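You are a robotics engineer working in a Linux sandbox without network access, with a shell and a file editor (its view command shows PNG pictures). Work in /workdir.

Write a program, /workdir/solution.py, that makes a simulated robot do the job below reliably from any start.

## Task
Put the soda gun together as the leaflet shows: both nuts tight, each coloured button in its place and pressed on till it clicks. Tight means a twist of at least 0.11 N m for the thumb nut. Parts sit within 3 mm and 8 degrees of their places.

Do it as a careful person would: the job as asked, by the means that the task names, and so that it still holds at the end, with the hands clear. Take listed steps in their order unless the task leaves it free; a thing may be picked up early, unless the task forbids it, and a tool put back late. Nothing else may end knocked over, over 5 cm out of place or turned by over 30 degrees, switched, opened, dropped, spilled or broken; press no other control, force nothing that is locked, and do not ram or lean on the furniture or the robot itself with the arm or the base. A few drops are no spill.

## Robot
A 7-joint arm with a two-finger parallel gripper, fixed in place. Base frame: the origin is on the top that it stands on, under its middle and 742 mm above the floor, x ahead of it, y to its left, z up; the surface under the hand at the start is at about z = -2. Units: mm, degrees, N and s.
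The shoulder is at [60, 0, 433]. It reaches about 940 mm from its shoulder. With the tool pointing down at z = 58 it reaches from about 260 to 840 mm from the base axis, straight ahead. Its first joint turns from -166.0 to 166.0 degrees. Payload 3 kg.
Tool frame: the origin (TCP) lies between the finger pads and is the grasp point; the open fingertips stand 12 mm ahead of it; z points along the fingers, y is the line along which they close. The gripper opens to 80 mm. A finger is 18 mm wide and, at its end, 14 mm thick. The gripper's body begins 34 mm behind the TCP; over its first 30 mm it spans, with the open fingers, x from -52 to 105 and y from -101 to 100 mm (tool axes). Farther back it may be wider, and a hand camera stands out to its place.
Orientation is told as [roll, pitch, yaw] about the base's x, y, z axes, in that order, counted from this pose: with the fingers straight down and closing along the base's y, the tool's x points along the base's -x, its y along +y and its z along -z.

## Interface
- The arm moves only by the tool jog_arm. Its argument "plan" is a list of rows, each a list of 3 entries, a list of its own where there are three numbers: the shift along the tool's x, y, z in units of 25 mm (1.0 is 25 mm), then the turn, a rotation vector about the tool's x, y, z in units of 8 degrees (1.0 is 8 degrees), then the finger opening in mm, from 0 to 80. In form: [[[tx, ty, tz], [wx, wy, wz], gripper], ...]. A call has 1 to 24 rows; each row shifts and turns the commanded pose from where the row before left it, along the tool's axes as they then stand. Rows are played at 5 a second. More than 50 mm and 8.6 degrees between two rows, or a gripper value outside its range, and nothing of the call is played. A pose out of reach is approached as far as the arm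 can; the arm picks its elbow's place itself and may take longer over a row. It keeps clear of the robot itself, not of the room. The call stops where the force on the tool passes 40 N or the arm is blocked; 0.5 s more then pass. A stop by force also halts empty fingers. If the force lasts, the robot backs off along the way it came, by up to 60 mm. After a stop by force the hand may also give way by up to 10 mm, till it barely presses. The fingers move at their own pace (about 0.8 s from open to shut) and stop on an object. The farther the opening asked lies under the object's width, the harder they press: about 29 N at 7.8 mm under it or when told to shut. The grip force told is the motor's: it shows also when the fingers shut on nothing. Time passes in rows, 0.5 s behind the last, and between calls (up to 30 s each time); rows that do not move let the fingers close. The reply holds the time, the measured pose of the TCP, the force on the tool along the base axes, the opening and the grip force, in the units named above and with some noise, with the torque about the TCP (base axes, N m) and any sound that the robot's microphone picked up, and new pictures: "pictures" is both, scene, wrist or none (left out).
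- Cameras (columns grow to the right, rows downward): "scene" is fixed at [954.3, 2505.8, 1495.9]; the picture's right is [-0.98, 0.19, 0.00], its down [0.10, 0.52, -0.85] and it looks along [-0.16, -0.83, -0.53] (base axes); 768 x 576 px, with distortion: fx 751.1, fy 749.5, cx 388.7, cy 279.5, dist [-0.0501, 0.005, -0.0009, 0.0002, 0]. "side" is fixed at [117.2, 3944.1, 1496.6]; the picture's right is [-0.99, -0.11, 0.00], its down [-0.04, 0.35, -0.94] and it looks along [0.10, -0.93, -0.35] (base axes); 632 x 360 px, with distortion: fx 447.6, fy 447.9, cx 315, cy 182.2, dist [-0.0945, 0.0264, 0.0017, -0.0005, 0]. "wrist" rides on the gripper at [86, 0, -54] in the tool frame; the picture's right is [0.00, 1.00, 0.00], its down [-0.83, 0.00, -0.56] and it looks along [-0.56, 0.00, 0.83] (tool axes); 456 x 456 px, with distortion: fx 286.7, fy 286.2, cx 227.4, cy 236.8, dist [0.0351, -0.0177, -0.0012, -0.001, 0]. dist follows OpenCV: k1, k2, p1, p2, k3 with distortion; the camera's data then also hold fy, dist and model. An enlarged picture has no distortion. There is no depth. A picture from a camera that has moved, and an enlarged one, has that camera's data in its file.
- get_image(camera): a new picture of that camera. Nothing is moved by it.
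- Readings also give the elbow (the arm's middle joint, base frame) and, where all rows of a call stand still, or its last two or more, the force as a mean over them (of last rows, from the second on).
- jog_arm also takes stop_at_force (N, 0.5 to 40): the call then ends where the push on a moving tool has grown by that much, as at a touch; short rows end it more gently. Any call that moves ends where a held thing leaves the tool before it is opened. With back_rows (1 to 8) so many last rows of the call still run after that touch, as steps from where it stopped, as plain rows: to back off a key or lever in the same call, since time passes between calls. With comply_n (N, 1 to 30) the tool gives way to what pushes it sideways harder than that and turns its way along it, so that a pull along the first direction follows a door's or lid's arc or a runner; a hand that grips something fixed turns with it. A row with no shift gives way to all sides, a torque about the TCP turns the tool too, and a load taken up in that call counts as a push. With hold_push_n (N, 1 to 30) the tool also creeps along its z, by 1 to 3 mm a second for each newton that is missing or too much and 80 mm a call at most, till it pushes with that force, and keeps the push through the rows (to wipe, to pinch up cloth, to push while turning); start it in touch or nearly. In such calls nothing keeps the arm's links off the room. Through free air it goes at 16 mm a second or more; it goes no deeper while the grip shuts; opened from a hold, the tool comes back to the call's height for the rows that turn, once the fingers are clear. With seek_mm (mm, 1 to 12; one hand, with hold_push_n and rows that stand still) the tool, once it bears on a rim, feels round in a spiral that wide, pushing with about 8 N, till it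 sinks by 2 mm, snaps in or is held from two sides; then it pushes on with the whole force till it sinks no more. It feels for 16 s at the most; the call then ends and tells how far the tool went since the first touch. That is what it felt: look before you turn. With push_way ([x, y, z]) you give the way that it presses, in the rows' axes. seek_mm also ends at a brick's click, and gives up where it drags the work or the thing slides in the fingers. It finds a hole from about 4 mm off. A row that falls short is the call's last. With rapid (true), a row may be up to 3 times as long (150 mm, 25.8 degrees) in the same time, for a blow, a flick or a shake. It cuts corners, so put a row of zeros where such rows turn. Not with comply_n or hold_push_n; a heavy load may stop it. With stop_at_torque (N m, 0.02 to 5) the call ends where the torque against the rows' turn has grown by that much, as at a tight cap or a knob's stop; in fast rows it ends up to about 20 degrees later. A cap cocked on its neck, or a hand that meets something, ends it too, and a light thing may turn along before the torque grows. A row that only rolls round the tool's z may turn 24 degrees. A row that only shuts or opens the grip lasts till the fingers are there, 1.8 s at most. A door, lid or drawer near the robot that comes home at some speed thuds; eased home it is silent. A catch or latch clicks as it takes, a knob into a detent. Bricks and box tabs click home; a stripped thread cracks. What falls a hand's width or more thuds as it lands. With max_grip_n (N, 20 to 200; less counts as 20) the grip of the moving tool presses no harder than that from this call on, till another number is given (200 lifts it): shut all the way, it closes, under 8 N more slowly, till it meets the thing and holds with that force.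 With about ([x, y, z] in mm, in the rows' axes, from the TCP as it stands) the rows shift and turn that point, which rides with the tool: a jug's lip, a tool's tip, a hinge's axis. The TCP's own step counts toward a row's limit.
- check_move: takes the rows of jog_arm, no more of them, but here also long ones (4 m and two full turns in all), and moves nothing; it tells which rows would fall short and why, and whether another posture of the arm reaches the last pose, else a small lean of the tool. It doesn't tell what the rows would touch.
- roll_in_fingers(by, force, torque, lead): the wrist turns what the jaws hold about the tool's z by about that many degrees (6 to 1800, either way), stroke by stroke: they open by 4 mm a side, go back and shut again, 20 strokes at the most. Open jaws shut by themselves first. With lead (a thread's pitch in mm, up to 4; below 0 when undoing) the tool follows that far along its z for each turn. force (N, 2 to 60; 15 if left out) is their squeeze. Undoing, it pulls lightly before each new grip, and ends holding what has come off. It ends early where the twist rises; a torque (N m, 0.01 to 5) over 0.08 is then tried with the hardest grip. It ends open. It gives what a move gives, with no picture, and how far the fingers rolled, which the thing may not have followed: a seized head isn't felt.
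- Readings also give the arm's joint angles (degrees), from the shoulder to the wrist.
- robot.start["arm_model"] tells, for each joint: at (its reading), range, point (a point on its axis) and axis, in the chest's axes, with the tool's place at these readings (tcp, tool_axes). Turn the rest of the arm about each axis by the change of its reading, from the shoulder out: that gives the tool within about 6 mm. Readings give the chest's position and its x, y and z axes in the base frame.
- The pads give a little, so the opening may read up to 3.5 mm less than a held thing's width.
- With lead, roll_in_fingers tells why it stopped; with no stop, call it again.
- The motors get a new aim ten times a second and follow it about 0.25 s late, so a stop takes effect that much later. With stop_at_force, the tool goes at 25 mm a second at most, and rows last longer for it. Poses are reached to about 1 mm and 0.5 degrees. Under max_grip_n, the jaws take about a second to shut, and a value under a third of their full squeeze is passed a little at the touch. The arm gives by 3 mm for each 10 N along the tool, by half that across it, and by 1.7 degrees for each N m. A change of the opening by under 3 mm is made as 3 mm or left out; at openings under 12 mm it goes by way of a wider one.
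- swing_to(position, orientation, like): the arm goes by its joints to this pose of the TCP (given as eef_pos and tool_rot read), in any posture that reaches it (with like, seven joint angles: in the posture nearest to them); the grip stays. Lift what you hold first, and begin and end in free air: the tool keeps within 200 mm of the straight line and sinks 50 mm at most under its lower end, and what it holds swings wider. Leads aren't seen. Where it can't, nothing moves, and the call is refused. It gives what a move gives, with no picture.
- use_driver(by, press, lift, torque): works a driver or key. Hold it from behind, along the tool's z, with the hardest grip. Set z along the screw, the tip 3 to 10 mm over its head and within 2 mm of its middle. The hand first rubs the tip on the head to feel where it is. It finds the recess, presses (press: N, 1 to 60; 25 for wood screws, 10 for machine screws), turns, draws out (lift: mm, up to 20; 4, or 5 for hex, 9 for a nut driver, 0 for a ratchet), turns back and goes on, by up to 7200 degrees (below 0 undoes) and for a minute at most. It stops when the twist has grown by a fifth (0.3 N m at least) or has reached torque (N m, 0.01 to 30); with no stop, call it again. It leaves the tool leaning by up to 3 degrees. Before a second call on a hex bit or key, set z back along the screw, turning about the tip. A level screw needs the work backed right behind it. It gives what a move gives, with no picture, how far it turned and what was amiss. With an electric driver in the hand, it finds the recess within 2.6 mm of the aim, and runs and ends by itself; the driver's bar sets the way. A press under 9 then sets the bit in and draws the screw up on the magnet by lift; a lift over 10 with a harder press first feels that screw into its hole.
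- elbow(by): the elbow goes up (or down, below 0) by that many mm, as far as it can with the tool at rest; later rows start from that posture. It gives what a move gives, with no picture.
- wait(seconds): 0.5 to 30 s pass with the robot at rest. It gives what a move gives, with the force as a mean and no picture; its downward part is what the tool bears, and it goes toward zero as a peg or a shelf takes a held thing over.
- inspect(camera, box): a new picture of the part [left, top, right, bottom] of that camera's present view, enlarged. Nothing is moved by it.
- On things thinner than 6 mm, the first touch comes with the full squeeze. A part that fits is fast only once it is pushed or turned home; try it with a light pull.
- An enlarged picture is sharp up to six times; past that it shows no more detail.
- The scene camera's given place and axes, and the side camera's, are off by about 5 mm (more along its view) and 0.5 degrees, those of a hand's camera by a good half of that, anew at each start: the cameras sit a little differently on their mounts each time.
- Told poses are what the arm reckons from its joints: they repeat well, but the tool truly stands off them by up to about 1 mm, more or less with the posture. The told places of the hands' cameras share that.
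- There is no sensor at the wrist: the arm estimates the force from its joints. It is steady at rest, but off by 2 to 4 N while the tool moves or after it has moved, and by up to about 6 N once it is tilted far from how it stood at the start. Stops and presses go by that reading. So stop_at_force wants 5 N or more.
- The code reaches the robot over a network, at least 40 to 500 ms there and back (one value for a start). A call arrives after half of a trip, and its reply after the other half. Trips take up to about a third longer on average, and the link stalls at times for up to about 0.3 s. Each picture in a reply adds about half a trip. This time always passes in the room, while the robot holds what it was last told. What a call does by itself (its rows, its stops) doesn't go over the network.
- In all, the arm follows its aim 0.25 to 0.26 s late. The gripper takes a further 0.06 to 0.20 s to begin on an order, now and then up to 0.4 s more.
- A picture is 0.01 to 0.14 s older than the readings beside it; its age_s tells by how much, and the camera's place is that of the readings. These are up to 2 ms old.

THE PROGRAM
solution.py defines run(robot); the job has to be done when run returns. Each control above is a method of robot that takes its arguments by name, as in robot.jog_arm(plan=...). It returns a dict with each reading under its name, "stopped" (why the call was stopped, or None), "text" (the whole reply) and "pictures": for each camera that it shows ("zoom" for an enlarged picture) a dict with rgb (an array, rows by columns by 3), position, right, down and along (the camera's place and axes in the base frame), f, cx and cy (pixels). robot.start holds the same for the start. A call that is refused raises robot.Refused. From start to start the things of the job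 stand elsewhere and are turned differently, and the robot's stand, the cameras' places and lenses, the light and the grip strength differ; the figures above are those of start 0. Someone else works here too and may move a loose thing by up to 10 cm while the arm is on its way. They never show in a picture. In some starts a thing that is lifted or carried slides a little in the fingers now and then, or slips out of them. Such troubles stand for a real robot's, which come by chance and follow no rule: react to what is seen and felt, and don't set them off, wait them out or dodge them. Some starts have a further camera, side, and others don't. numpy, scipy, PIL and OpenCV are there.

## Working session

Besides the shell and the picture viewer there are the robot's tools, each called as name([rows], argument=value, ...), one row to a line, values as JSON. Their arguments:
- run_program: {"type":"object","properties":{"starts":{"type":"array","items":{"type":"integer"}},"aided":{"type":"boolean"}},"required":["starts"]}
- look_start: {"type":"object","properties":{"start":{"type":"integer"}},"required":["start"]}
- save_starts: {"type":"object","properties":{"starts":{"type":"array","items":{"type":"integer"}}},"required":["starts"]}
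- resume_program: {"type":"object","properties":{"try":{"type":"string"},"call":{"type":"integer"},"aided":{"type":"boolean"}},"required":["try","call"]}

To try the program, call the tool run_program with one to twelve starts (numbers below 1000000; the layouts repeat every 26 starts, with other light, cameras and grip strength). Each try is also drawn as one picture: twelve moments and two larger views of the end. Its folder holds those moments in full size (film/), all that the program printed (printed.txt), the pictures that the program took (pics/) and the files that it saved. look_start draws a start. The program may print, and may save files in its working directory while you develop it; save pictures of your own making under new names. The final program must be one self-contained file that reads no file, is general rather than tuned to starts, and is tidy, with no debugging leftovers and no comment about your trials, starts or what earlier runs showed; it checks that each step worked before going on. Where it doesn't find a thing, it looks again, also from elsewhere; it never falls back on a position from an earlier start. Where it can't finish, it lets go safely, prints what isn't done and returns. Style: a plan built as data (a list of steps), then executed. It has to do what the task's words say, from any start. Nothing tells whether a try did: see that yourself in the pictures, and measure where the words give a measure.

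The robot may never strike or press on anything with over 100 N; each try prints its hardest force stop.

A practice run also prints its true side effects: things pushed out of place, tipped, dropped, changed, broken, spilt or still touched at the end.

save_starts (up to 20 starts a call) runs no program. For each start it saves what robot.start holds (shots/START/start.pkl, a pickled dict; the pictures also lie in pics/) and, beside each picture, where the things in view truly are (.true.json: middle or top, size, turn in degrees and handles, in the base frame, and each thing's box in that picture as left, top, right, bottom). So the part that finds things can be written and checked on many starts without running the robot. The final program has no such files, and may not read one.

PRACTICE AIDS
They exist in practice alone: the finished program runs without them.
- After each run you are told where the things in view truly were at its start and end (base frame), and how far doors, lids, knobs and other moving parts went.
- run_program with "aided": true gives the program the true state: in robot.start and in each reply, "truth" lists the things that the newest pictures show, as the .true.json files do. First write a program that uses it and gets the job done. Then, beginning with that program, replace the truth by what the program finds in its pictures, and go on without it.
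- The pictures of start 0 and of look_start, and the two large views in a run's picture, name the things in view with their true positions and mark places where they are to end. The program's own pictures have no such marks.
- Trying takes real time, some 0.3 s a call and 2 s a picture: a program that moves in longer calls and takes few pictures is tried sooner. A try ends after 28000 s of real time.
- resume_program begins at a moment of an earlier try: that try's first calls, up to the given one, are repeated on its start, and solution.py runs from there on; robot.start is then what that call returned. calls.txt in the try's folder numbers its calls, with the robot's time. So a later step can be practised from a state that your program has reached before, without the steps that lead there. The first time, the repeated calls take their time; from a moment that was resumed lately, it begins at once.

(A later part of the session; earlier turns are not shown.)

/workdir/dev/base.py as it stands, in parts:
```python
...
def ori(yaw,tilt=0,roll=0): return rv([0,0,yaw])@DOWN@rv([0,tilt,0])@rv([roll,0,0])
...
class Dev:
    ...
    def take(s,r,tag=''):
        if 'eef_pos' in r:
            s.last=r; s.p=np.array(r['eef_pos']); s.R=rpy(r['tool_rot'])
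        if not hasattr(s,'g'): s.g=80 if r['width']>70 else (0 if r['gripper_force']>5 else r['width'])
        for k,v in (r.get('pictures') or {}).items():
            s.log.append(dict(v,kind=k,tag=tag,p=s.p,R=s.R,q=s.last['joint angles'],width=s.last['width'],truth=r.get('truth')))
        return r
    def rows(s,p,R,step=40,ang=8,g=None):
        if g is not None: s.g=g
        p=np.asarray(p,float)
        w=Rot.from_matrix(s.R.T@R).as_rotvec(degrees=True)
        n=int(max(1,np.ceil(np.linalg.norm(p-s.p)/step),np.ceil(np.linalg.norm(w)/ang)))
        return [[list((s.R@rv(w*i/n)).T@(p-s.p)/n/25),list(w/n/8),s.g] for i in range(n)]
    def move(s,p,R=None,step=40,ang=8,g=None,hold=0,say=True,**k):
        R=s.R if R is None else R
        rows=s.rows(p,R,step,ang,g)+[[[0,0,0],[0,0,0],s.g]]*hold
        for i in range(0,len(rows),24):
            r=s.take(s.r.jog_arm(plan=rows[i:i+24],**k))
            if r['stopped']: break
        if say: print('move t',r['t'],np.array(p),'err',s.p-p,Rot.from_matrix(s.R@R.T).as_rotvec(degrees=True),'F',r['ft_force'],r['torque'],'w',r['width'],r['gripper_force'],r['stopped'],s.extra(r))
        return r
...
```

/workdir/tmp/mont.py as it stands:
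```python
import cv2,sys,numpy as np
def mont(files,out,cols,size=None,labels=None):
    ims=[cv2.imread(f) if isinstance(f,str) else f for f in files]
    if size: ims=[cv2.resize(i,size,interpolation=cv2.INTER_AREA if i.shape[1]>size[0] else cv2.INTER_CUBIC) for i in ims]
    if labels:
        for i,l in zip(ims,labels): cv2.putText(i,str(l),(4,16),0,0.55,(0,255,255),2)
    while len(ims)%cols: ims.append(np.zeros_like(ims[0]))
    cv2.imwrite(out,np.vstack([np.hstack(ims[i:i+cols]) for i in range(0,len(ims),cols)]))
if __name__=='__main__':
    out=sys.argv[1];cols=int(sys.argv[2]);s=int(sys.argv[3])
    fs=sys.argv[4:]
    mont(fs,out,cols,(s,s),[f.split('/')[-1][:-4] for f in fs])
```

```bash
cd /workdir; ls runs/005_start8 runs/005_start8/pics | tr '\n' ' '; cut -c1-260 runs/005_start8/printed.txt; cat > tmp/logmont.py <<'E'
import pickle,sys,cv2
sys.path.insert(0,'/workdir/tmp')
from mont import mont
run,tag,out,cols,w=sys.argv[1:6]
L=[(i,l) for i,l in enumerate(pickle.load(open(run+'/log.pkl','rb'))) if l['tag'] in tag.split(',') and l['tag']]
if len(sys.argv)>6: L=eval('L[%s]'%sys.argv[6])
h=int(int(w)*L[0][1]['rgb'].shape[0]/L[0][1]['rgb'].shape[1])
mont([l['rgb'][:,:,::-1].copy() for i,l in L],out,int(cols),(int(w),h),['%d %s'%(i,l['tag']) for i,l in L])
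E
python3 tmp/logmont.py runs/005_start8 hand tmp/a.png 3 640; python3 tmp/logmont.py runs/005_start8 fingers tmp/b.png 3 456;  python3 tmp/logmont.py runs/005_start8 gun tmp/c.png 5 400
```

```text
runs/005_start8: calls.txt film film.png log.pkl pics printed.txt solution.py  runs/005_start8/pics: 000_scene.json 000_scene.png 000_wrist.json 000_wrist.png 008_zoom.json 008_zoom.png 009_zoom.json 009_zoom.png 012_zoom.json 012_zoom.png 013_zoom.json 013_zoom.png 015_zoom.json 015_zoom.png 016_zoom.json 016_zoom.png 019_zoom.json 019_zoom.png 021_zoom.json 021_zoom.png 025_wrist.json 025_wrist.png 026_zoom.json 026_zoom.png 028_wrist.json 028_wrist.png 029_zoom.json 029_zoom.png 032_wrist.json 032_wrist.png 033_zoom.json 033_zoom.png 036_wrist.json 036_wrist.png 037_zoom.json 037_zoom.png 040_wrist.json 040_wrist.png 041_zoom.json 041_zoom.png 044_wrist.json 044_wrist.png 045_zoom.json 045_zoom.png 047_wrist.json 047_wrist.png 048_zoom.json 048_zoom.png 052_wrist.json 052_wrist.png 053_zoom.json 053_zoom.png 055_wrist.json 055_wrist.png 056_zoom.json 056_zoom.png 060_wrist.json 060_wrist.png 061_zoom.json 061_zoom.png 063_wrist.json 063_wrist.png 064_zoom.json 064_zoom.png 068_wrist.json 068_wrist.png 069_zoom.json 069_zoom.png move t 1.5 [450 250 250] err [-0.4  0.3 -0.6] [-0.  -0.1 -0.1] F [0.9, -1.7, 0.7] [0.09, 0.18, 0.05] w 79.9 0.0 None ["joints allow a turn about the tool's z of: [80.0, -240.0]"]
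move t 2.5 [450 250 250] err [-0.1  0.2  1. ] [ 0.   0.  -0.1] F [0.7, -1.5, 0.6] [0.05, 0.09, -0.03] w 79.9 0.1 None ["joints allow a turn about the tool's z of: [80.0, -240.0]"]
move t 4.2 [450 250 250] err [ 0.7 -0.8 -0.5] [0.  0.  0.2] F [0.5, -0.6, 0.5] [-0.02, 0.12, 0.03] w 79.9 0.0 None ['mean force: [0.57, -0.74, 0.49]', "joints allow a turn about the tool's z of: [80.0, -240.0]"]
grip 80 t 5.2 [450.7 249.1 249.5] F [0.5, -0.7, 0.5] [-0.01, 0.1, 0.03] w 79.9 0.0 None ['mean force: [0.48, -0.62, 0.55]', "joints allow a turn about the tool's z of: [80.0, -240.0]"]
grip 80 t 6.3 [450.7 249.2 249.5] F [0.5, -0.6, 0.6] [0.0, 0.12, 0.03] w 79.9 0.1 None ['mean force: [0.49, -0.63, 0.54]', "joints allow a turn about the tool's z of: [80.0, -240.0]"]
move t 8.1 [400 220 150] err [-0.3  0.7  0.2] [0.  0.  0.2] F [-0.3, -0.4, -0.8] [0.05, 0.01, -0.02] w 79.9 0.1 None ['mean force: [-0.16, -0.44, -0.88]', "joints allow a turn about the tool's z of: [130.0, -290.0]"]
move t 12.7 [400 220 150] err [ 0.4 -0.5  0.6] [ 0.   0.2 -0.2] F [0.1, -0.3, -1.0] [-0.08, 0.16, -0.09] w 79.9 0.0 None ['mean force: [0.19, -0.38, -0.95]', "joints allow a turn about the tool's z of: [220.0, -200.0]"]
move t 16.1 [400 220 150] err [ 0.4  0.2 -0.3] [-0.21 -0.07  0.  ] F [-1.2, -0.6, 0.1] [0.06, -0.05, 0.09] w 79.9 0.1 None ['mean force: [-1.15, -0.55, 0.07]', "joints allow a turn about the tool's z of: [180.0, -240.0]"]
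move t 20.0 [400 220 150] err [-0.4 -0.1 -0.1] [ 0.1  0.1 -0.2] F [0.1, 0.4, -1.1] [0.02, -0.1, 0.12] w 79.9 0.2 None ['mean force: [0.03, 0.44, -0.92]', "joints allow a turn about the tool's z of: [190.0, -270.0]"]
move t 23.9 [400 220 150] err [-0.5  0.2 -0.3] [0.  0.  0.1] F [0.7, -1.3, 1.7] [0.16, -0.02, 0.07] w 79.9 0.0 None ['mean force: [0.61, -1.34, 1.77]', "joints allow a turn about the tool's z of: [110.0, -290.0]"]
move t 26.4 [400 220 200] err [-0.4 -0.5  0.2] [ 0.2 -0.4  0.2] F [-0.3, -0.5, -0.3] [-0.04, 0.03, -0.01] w 79.9 0.1 None ["joints allow a turn about the tool's z of: [90.0, -240.0]"]
grip 80 t 27.4 [399.6 219.6 199.8] F [-0.3, -0.7, 0.0] [-0.01, 0.05, 0.0] w 79.9 0.0 None ['mean force: [-0.24, -0.72, 0.05]', "joints allow a turn about the tool's z of: [90.0, -240.0]"]
grip 30 t 30.0 [399.6 219.6 199.8] F [-0.1, -0.8, 0.0] [0.0, 0.06, 0.0] w 29.9 0.0 None ['mean force: [-0.26, -0.74, 0.05]', "joints allow a turn about the tool's z of: [90.0, -240.0]"]
grip 0 t 32.4 [399.6 219.6 199.7] F [-0.3, -0.7, 0.0] [0.0, 0.05, 0.0] w 0.0 32.3 None ['mean force: [-0.26, -0.76, 0.05]', "joints allow a turn about the tool's z of: [90.0, -240.0]"]
grip 80 t 34.9 [399.7 219.6 199.6] F [-0.3, -0.7, 0.0] [-0.01, 0.05, 0.0] w 79.6 0.1 None ['mean force: [-0.25, -0.74, 0.07]', "joints allow a turn about the tool's z of: [90.0, -240.0]"]
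23.454434156417847
move t 37.0 [477.38 301.17 177.94] err [ 0.12 -0.17  0.26] [ 0.38  0.34 -0.3 ] F [-0.4, -0.6, 0.3] [-0.14, 0.03, -0.23] w 79.6 0.1 None ['mean force: [-0.09, -0.14, 0.47]', "joints allow a turn about the tool's z of: [150.0, -260.0]"]
[41.6, 21.1, -5.3, 134.0, 5.6, 25.1, 1.9]
move t 40.1 [544.92 340.16 177.13] err [ 0.08 -0.06 -0.63] [-0.36 -0.21  0.28] F [-0.7, -1.5, 2.2] [0.08, -0.08, 0.0] w 79.6 0.1 None ['mean force: [-0.61, -1.56, 2.33]', "joints allow a turn about the tool's z of: [130.0, -240.0]"]
[38.9, 47.9, -5.9, 82.7, 6.0, 83.6, 1.0]
move t 44.2 [481.15 344.21 177.94] err [-0.65  0.59  1.06] [ 0.21  0.09 -0.3 ] F [-0.2, 0.7, 1.1] [0.0, 0.15, -0.07] w 79.6 0.1 None ['mean force: [-0.3, 0.43, 1.11]', "joints allow a turn about the tool's z of: [80.0, -330.0]"]
[58.6, 25.5, -18.0, 127.8, 16.5, 28.8, 68.0]
move t 47.8 [510.   357.66 177.94] err [ 0.4   0.04 -0.84] [0.  0.  0.1] F [0.0, 0.2, 0.0] [-0.07, 0.07, 0.0] w 79.6 0.0 None ['mean force: [0.07, -0.06, -0.28]', "joints allow a turn about the tool's z of: [30.0, -360.0]"]
[67.0, 31.8, -27.6, 120.5, 26.2, 33.6, 110.7]
move t 55.4 [510.   282.34 177.94] err [-0.3  -0.14 -0.64] [-0.1 -0.2  0.1] F [0.1, -0.9, 0.0] [0.05, 0.17, 0.05] w 79.6 0.0 None ['mean force: [0.23, -1.03, 0.0]', "joints allow a turn about the tool's z of: [220.0, -190.0]"]
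[26.7, 23.0, 5.0, 130.9, -4.9, 26.2, -54.4]
move t 58.9 [538.85 295.79 177.94] err [ 0.55 -0.79  0.36] [ 0.33  0.24 -0.2 ] F [-0.2, -0.4, 0.4] [-0.03, 0.07, 0.0] w 79.6 0.0 None ['mean force: [-0.19, -0.54, 0.4]', "joints allow a turn about the tool's z of: [260.0, -140.0]"]
[15.6, 27.5, 15.1, 123.9, -13.1, 30.2, -99.3]
move t 67.1 [423.34 406.66 170.51] err [-1.74 -0.36 -0.61] [ 0.28 -0.86 -1.02] F [1.5, -1.1, 0.4] [0.15, 0.16, -0.1] w 79.6 0.1 None ['mean force: [1.36, -0.89, 0.36]', "joints allow a turn about the tool's z of: [330.0, 0.0]"]
[-9.1, 63.4, 70.8, 118.6, -87.7, 83.3, -208.6]
move t 69.0 [399.04 209.04 190.99] err [ 22.56 197.26 -21.09] [  0.9   -0.46 -91.11] F [1.4, -1.1, 0.5] [0.16, 0.16, -0.09] w 79.6 0.0 None ['out of reach, approached as far as the arm can: row 1 (row 1: joint 7 at its end (1 is at the shoulder); short by 15.0
[-9.1, 63.4, 70.8, 118.6, -87.7, 83.3, -208.6]
move t 76.7 [596.66 233.34 170.51] err [ 0.44 -0.54  0.49] [-0.13  0.13 -0.02] F [-1.2, 0.6, 0.1] [-0.17, 0.14, -0.1] w 79.6 0.0 None ['mean force: [-1.18, 0.58, 0.08]', "joints allow a turn about the tool's z of: [250.0, -120.0]"]
[-39.7, 66.2, 64.6, 107.2, -42.8, 58.5, -92.8]
49.155439138412476
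{'stopped': None, 'text': 'would fall short: row 2 (row 2: the arm is stretched; short by 71.0 mm and 23.0 degrees; no clear posture reaches the last pose from here)', 'would fall short': 'row 2 (row 2: the arm is stretched; short by 71.0 mm and 23.0 degrees; 
{'stopped': None, 'text': 'every row is in reach', 'every row is in reach': '', 'truth': [{'name': 'valve', 'centre': [750.0, 472.0, 10.0], 'size': [13.0, 13.0, 36.0], 'yaw': 38.0, 'tilt': 0, 'foot_top_z': [-8.0, 28.0]}, {'name': 'valve', 'centre': [352.0, 355
t: 81.9
eef_pos: [400.2, 199.8, 300.1]
tool_rot: [0.0, -0.1, 0.0]
ft_force: [1.1, -0.5, -0.6]
torque: [0.02, 0.2, -0.13]
width: 79.6
gripper_force: 0.1
joint angles: [-19.1, -21.2, 52.6, 154.7, 25.7, 41.4, 11.7]
elbow: [17.9, 84.1, 746.0]
chest position: [-0.0, -0.2, 432.9]
chest axes: [[1.0, 0.0001, 0.0], [-0.0001, 1.0, 0.0], [0.0, 0.0, 1.0]]
```

View /workdir/tmp/a.png

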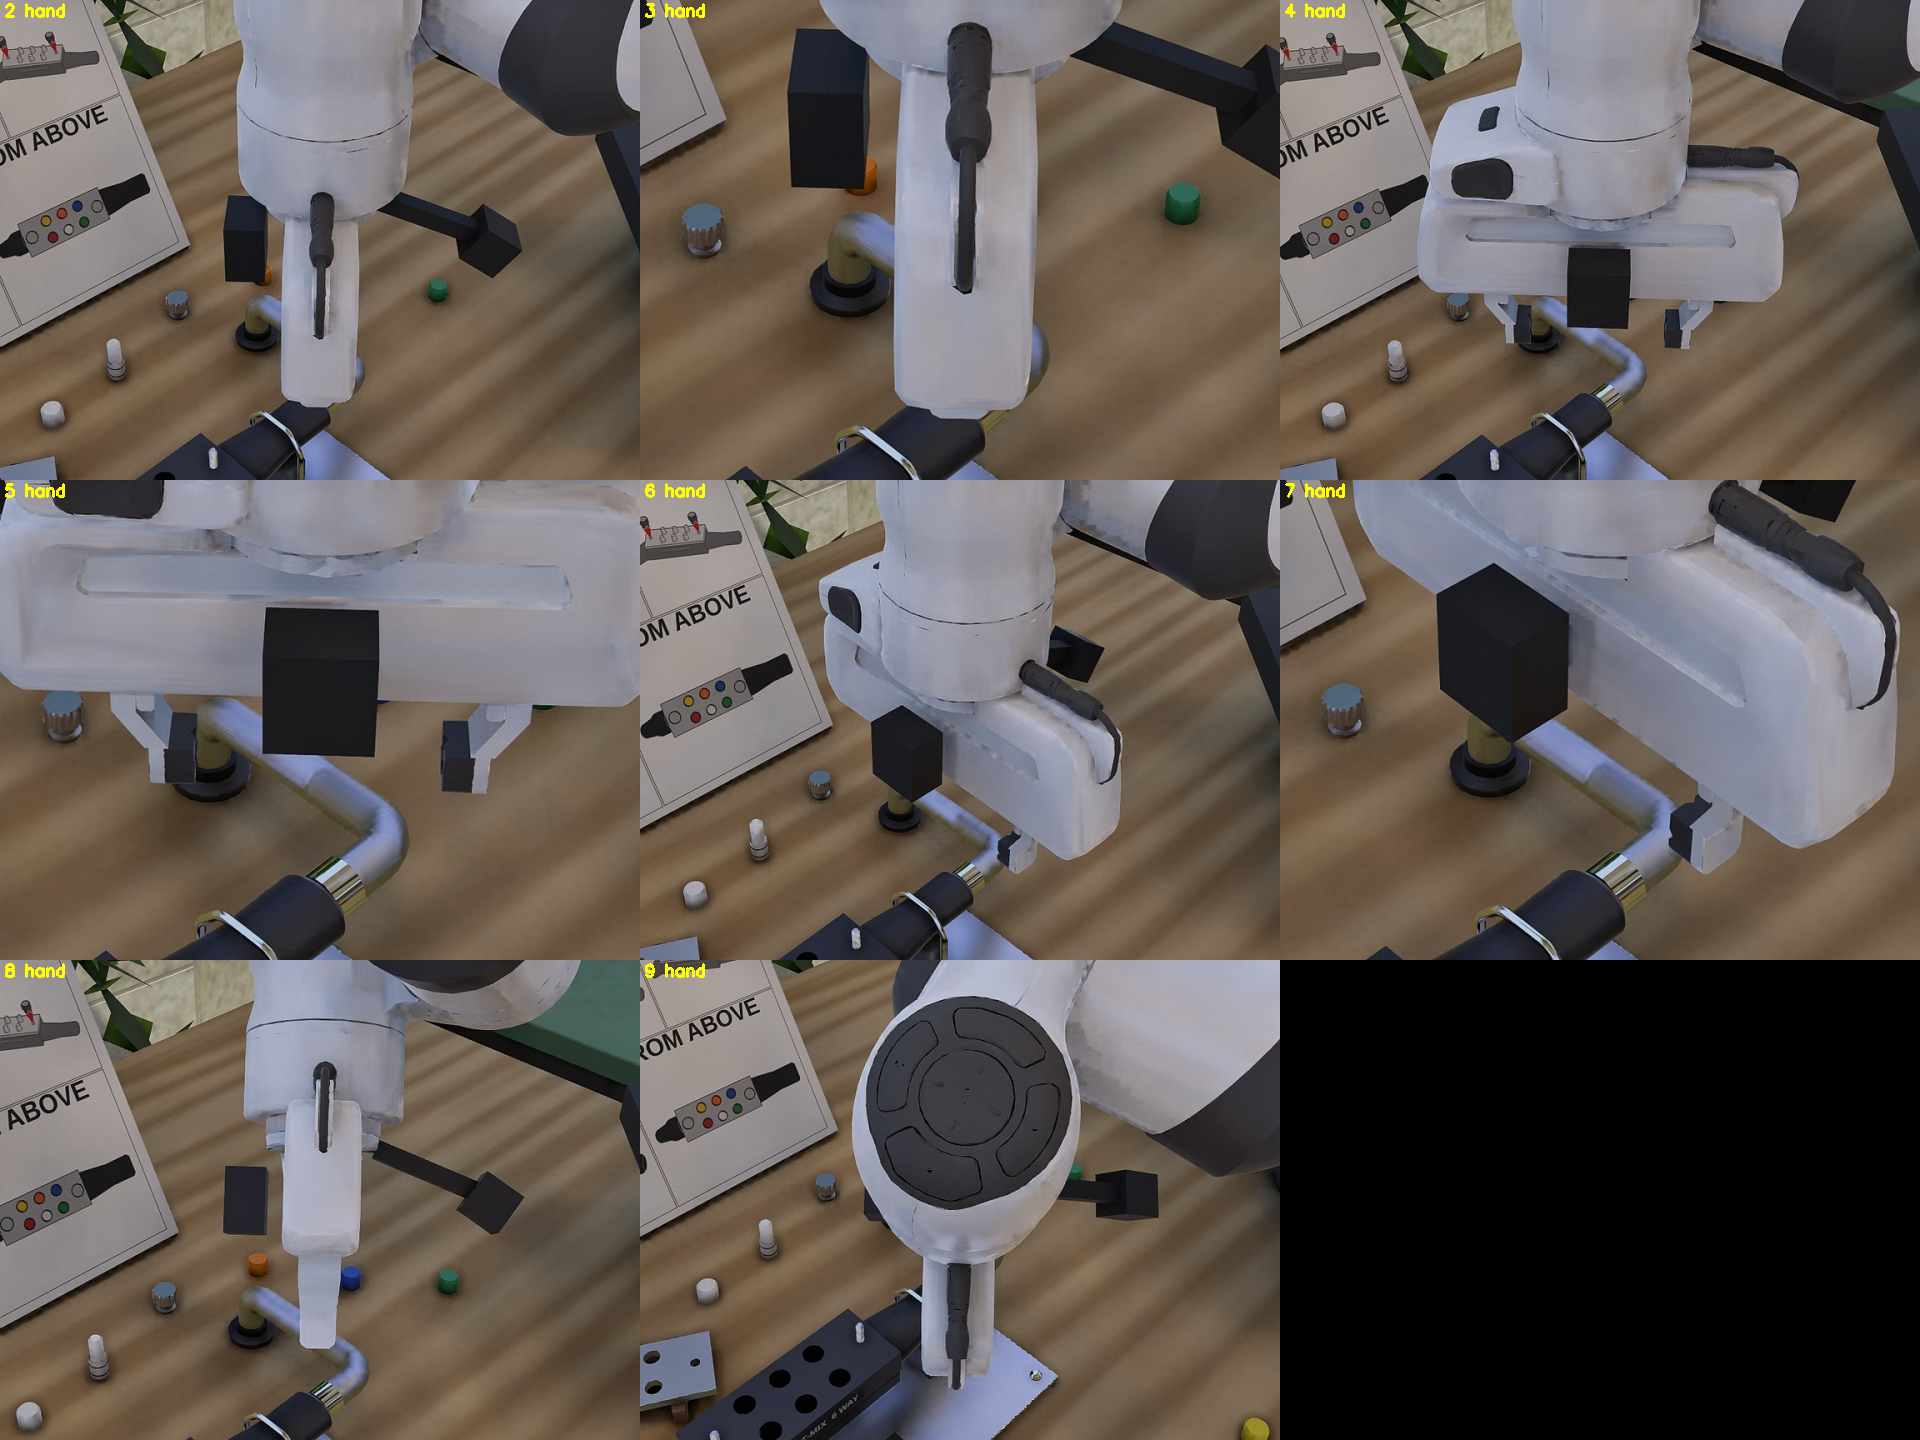

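View /workdir/tmp/b.png

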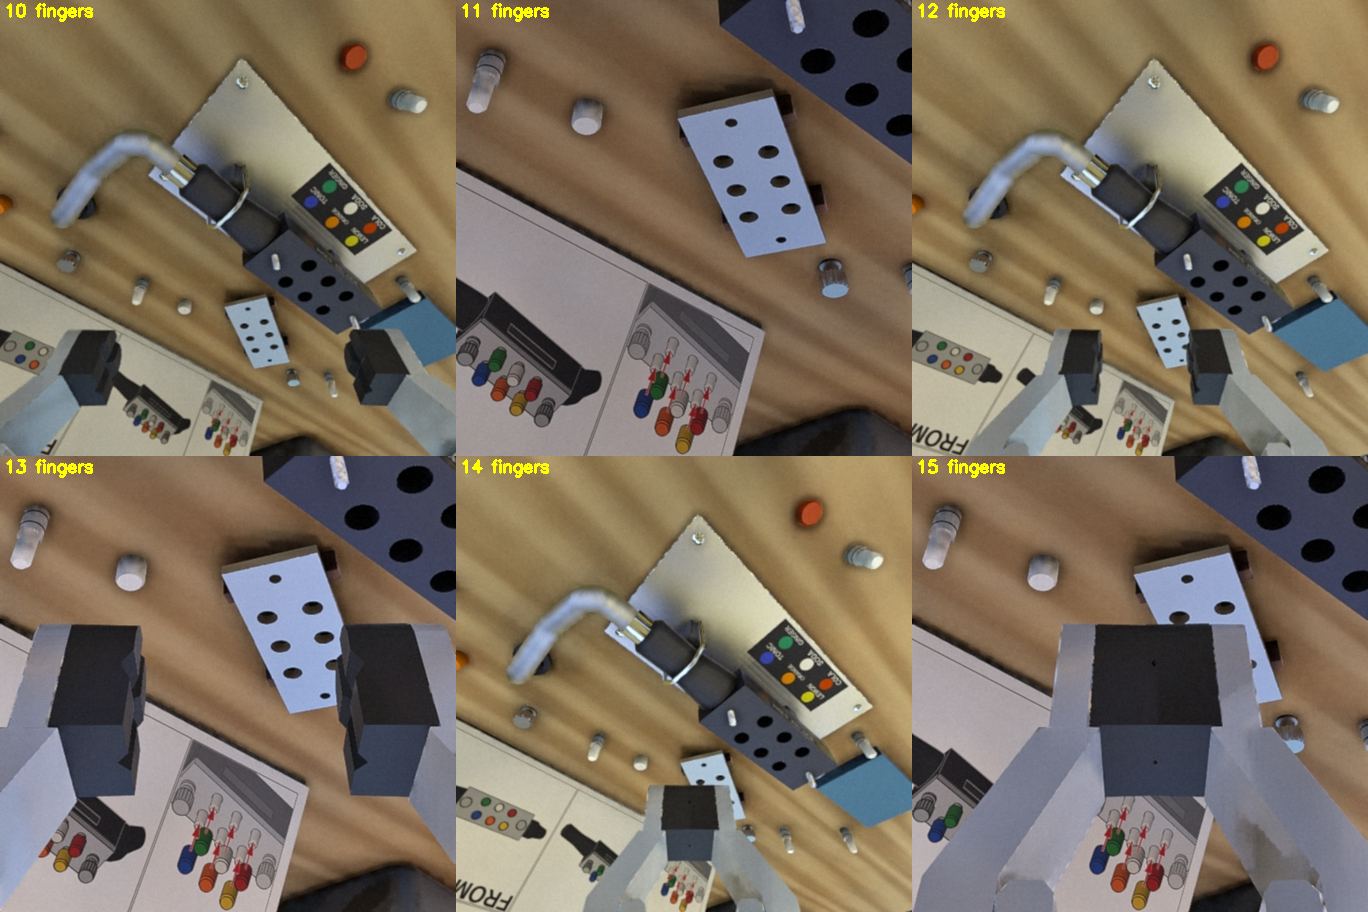

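View /workdir/tmp/c.png

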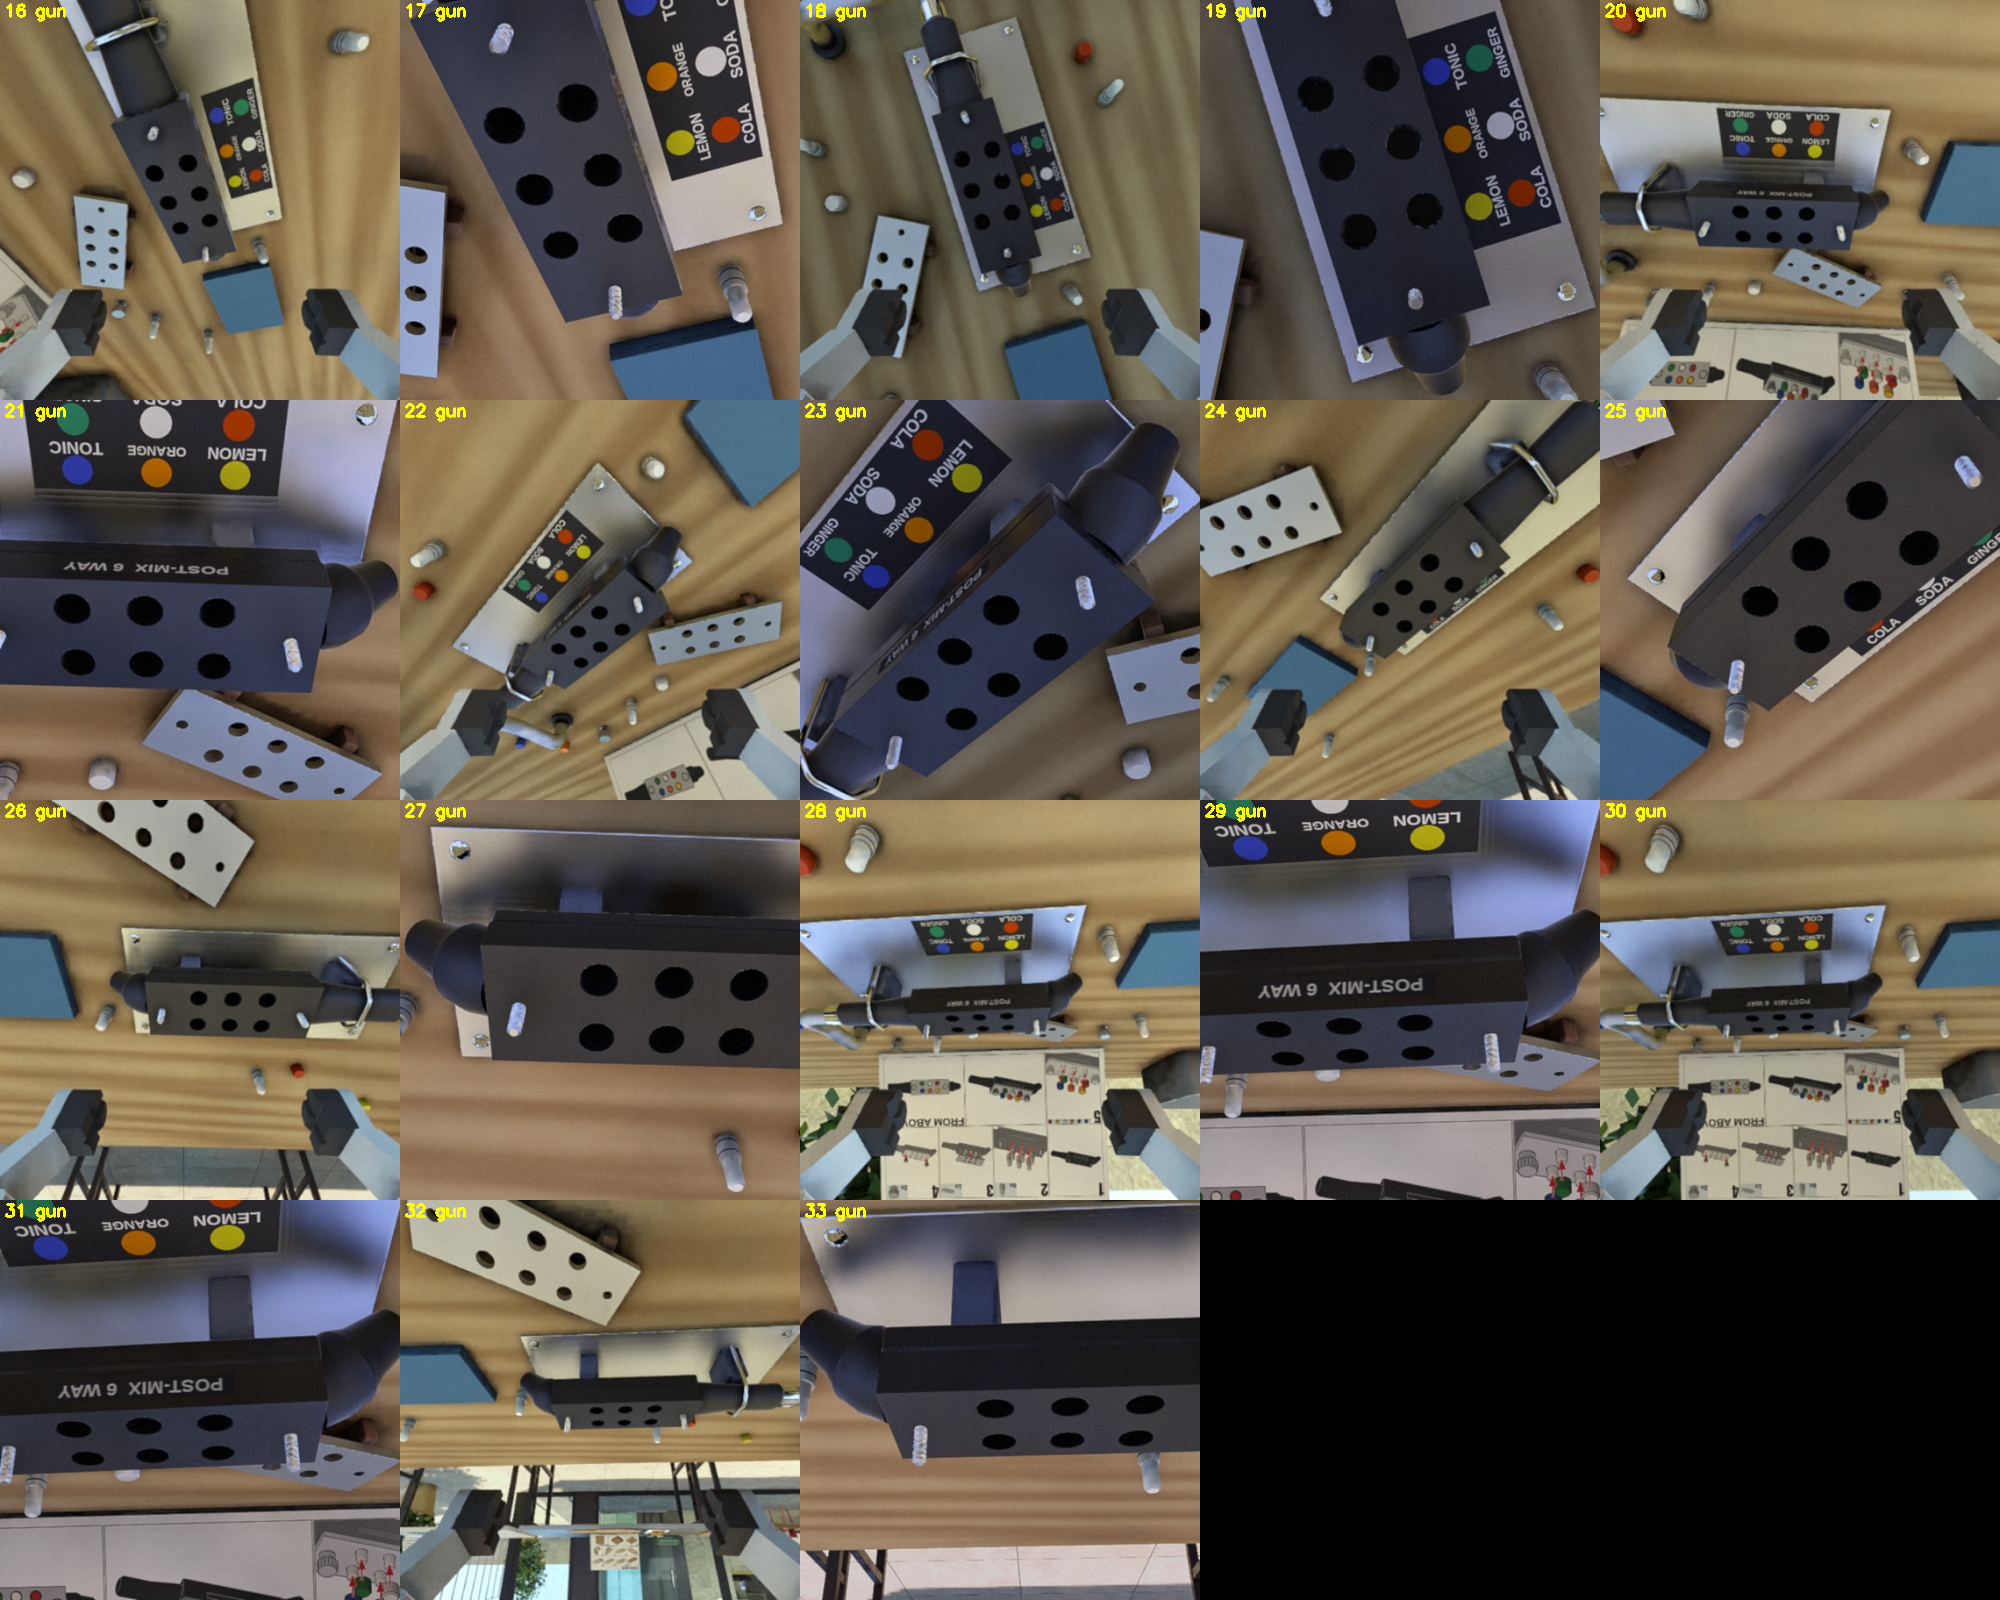

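```bash
cd /workdir; cat > dev/e2.py <<'E'
def run(robot):
    d=Dev(robot)
    t0=time.time()
    d.move(d.p+[0,0,-20],ori(0),hold=2)
    def raw(rows,**k):
        p=d.p.copy(); t=d.last['t']; r=d.take(robot.jog_arm(plan=rows,**k))
        print(len(rows),np.array(rows[0][0])*25,k,'->',d.p,'d',d.p-p,r['tool_rot'],'dt %.1f'%(r['t']-t),r['ft_force'])
    Z=[[0,0,0],[0,0,0],80]
    for i in range(5): raw([[[0.004,0,0],[0,0,0],80]])
    for i in range(5): raw([[[0.02,0,0],[0,0,0],80]])
    raw([Z]*5)
    for i in range(5): raw([[[0,0.04,0],[0,0,0],80],Z,Z])
    for i in range(6): raw([[[0,0,0.2*(-1)**i],[0,0,0],80]]*2)
    for i in range(6): raw([[[0,0,0.04*(-1)**i],[0,0,0],80]]*10,stop_at_force=6)
    for i in range(6): raw([[[0,0,0.04],[0,0,0],80]],stop_at_force=6)
    for i in range(4): raw([[[0,0,0.04*(-1)**i],[0,0,0],80]]*10,comply_n=5)
    for i in range(2): raw([Z]*3,hold_push_n=5)
    for i in range(4): raw([[[0,0,0],[0,0,0.5],80]])
    for i in range(4):
        r=d.take(robot.swing_to(position=[450,100,300+i%2*20],orientation=[0,0,0])); print(d.p,r['tool_rot'],r['t'],r['joint angles'])
    print('real',time.time()-t0, time.time()%1000)
    t0=time.process_time(); a=np.random.rand(1000,1000); [cv2.GaussianBlur(a,(0,0),3) for i in range(20)]; print(time.process_time()-t0)
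    import os; print(os.cpu_count())
E
cat dev/base.py dev/e2.py > solution.py
```

```text
(no output)
```

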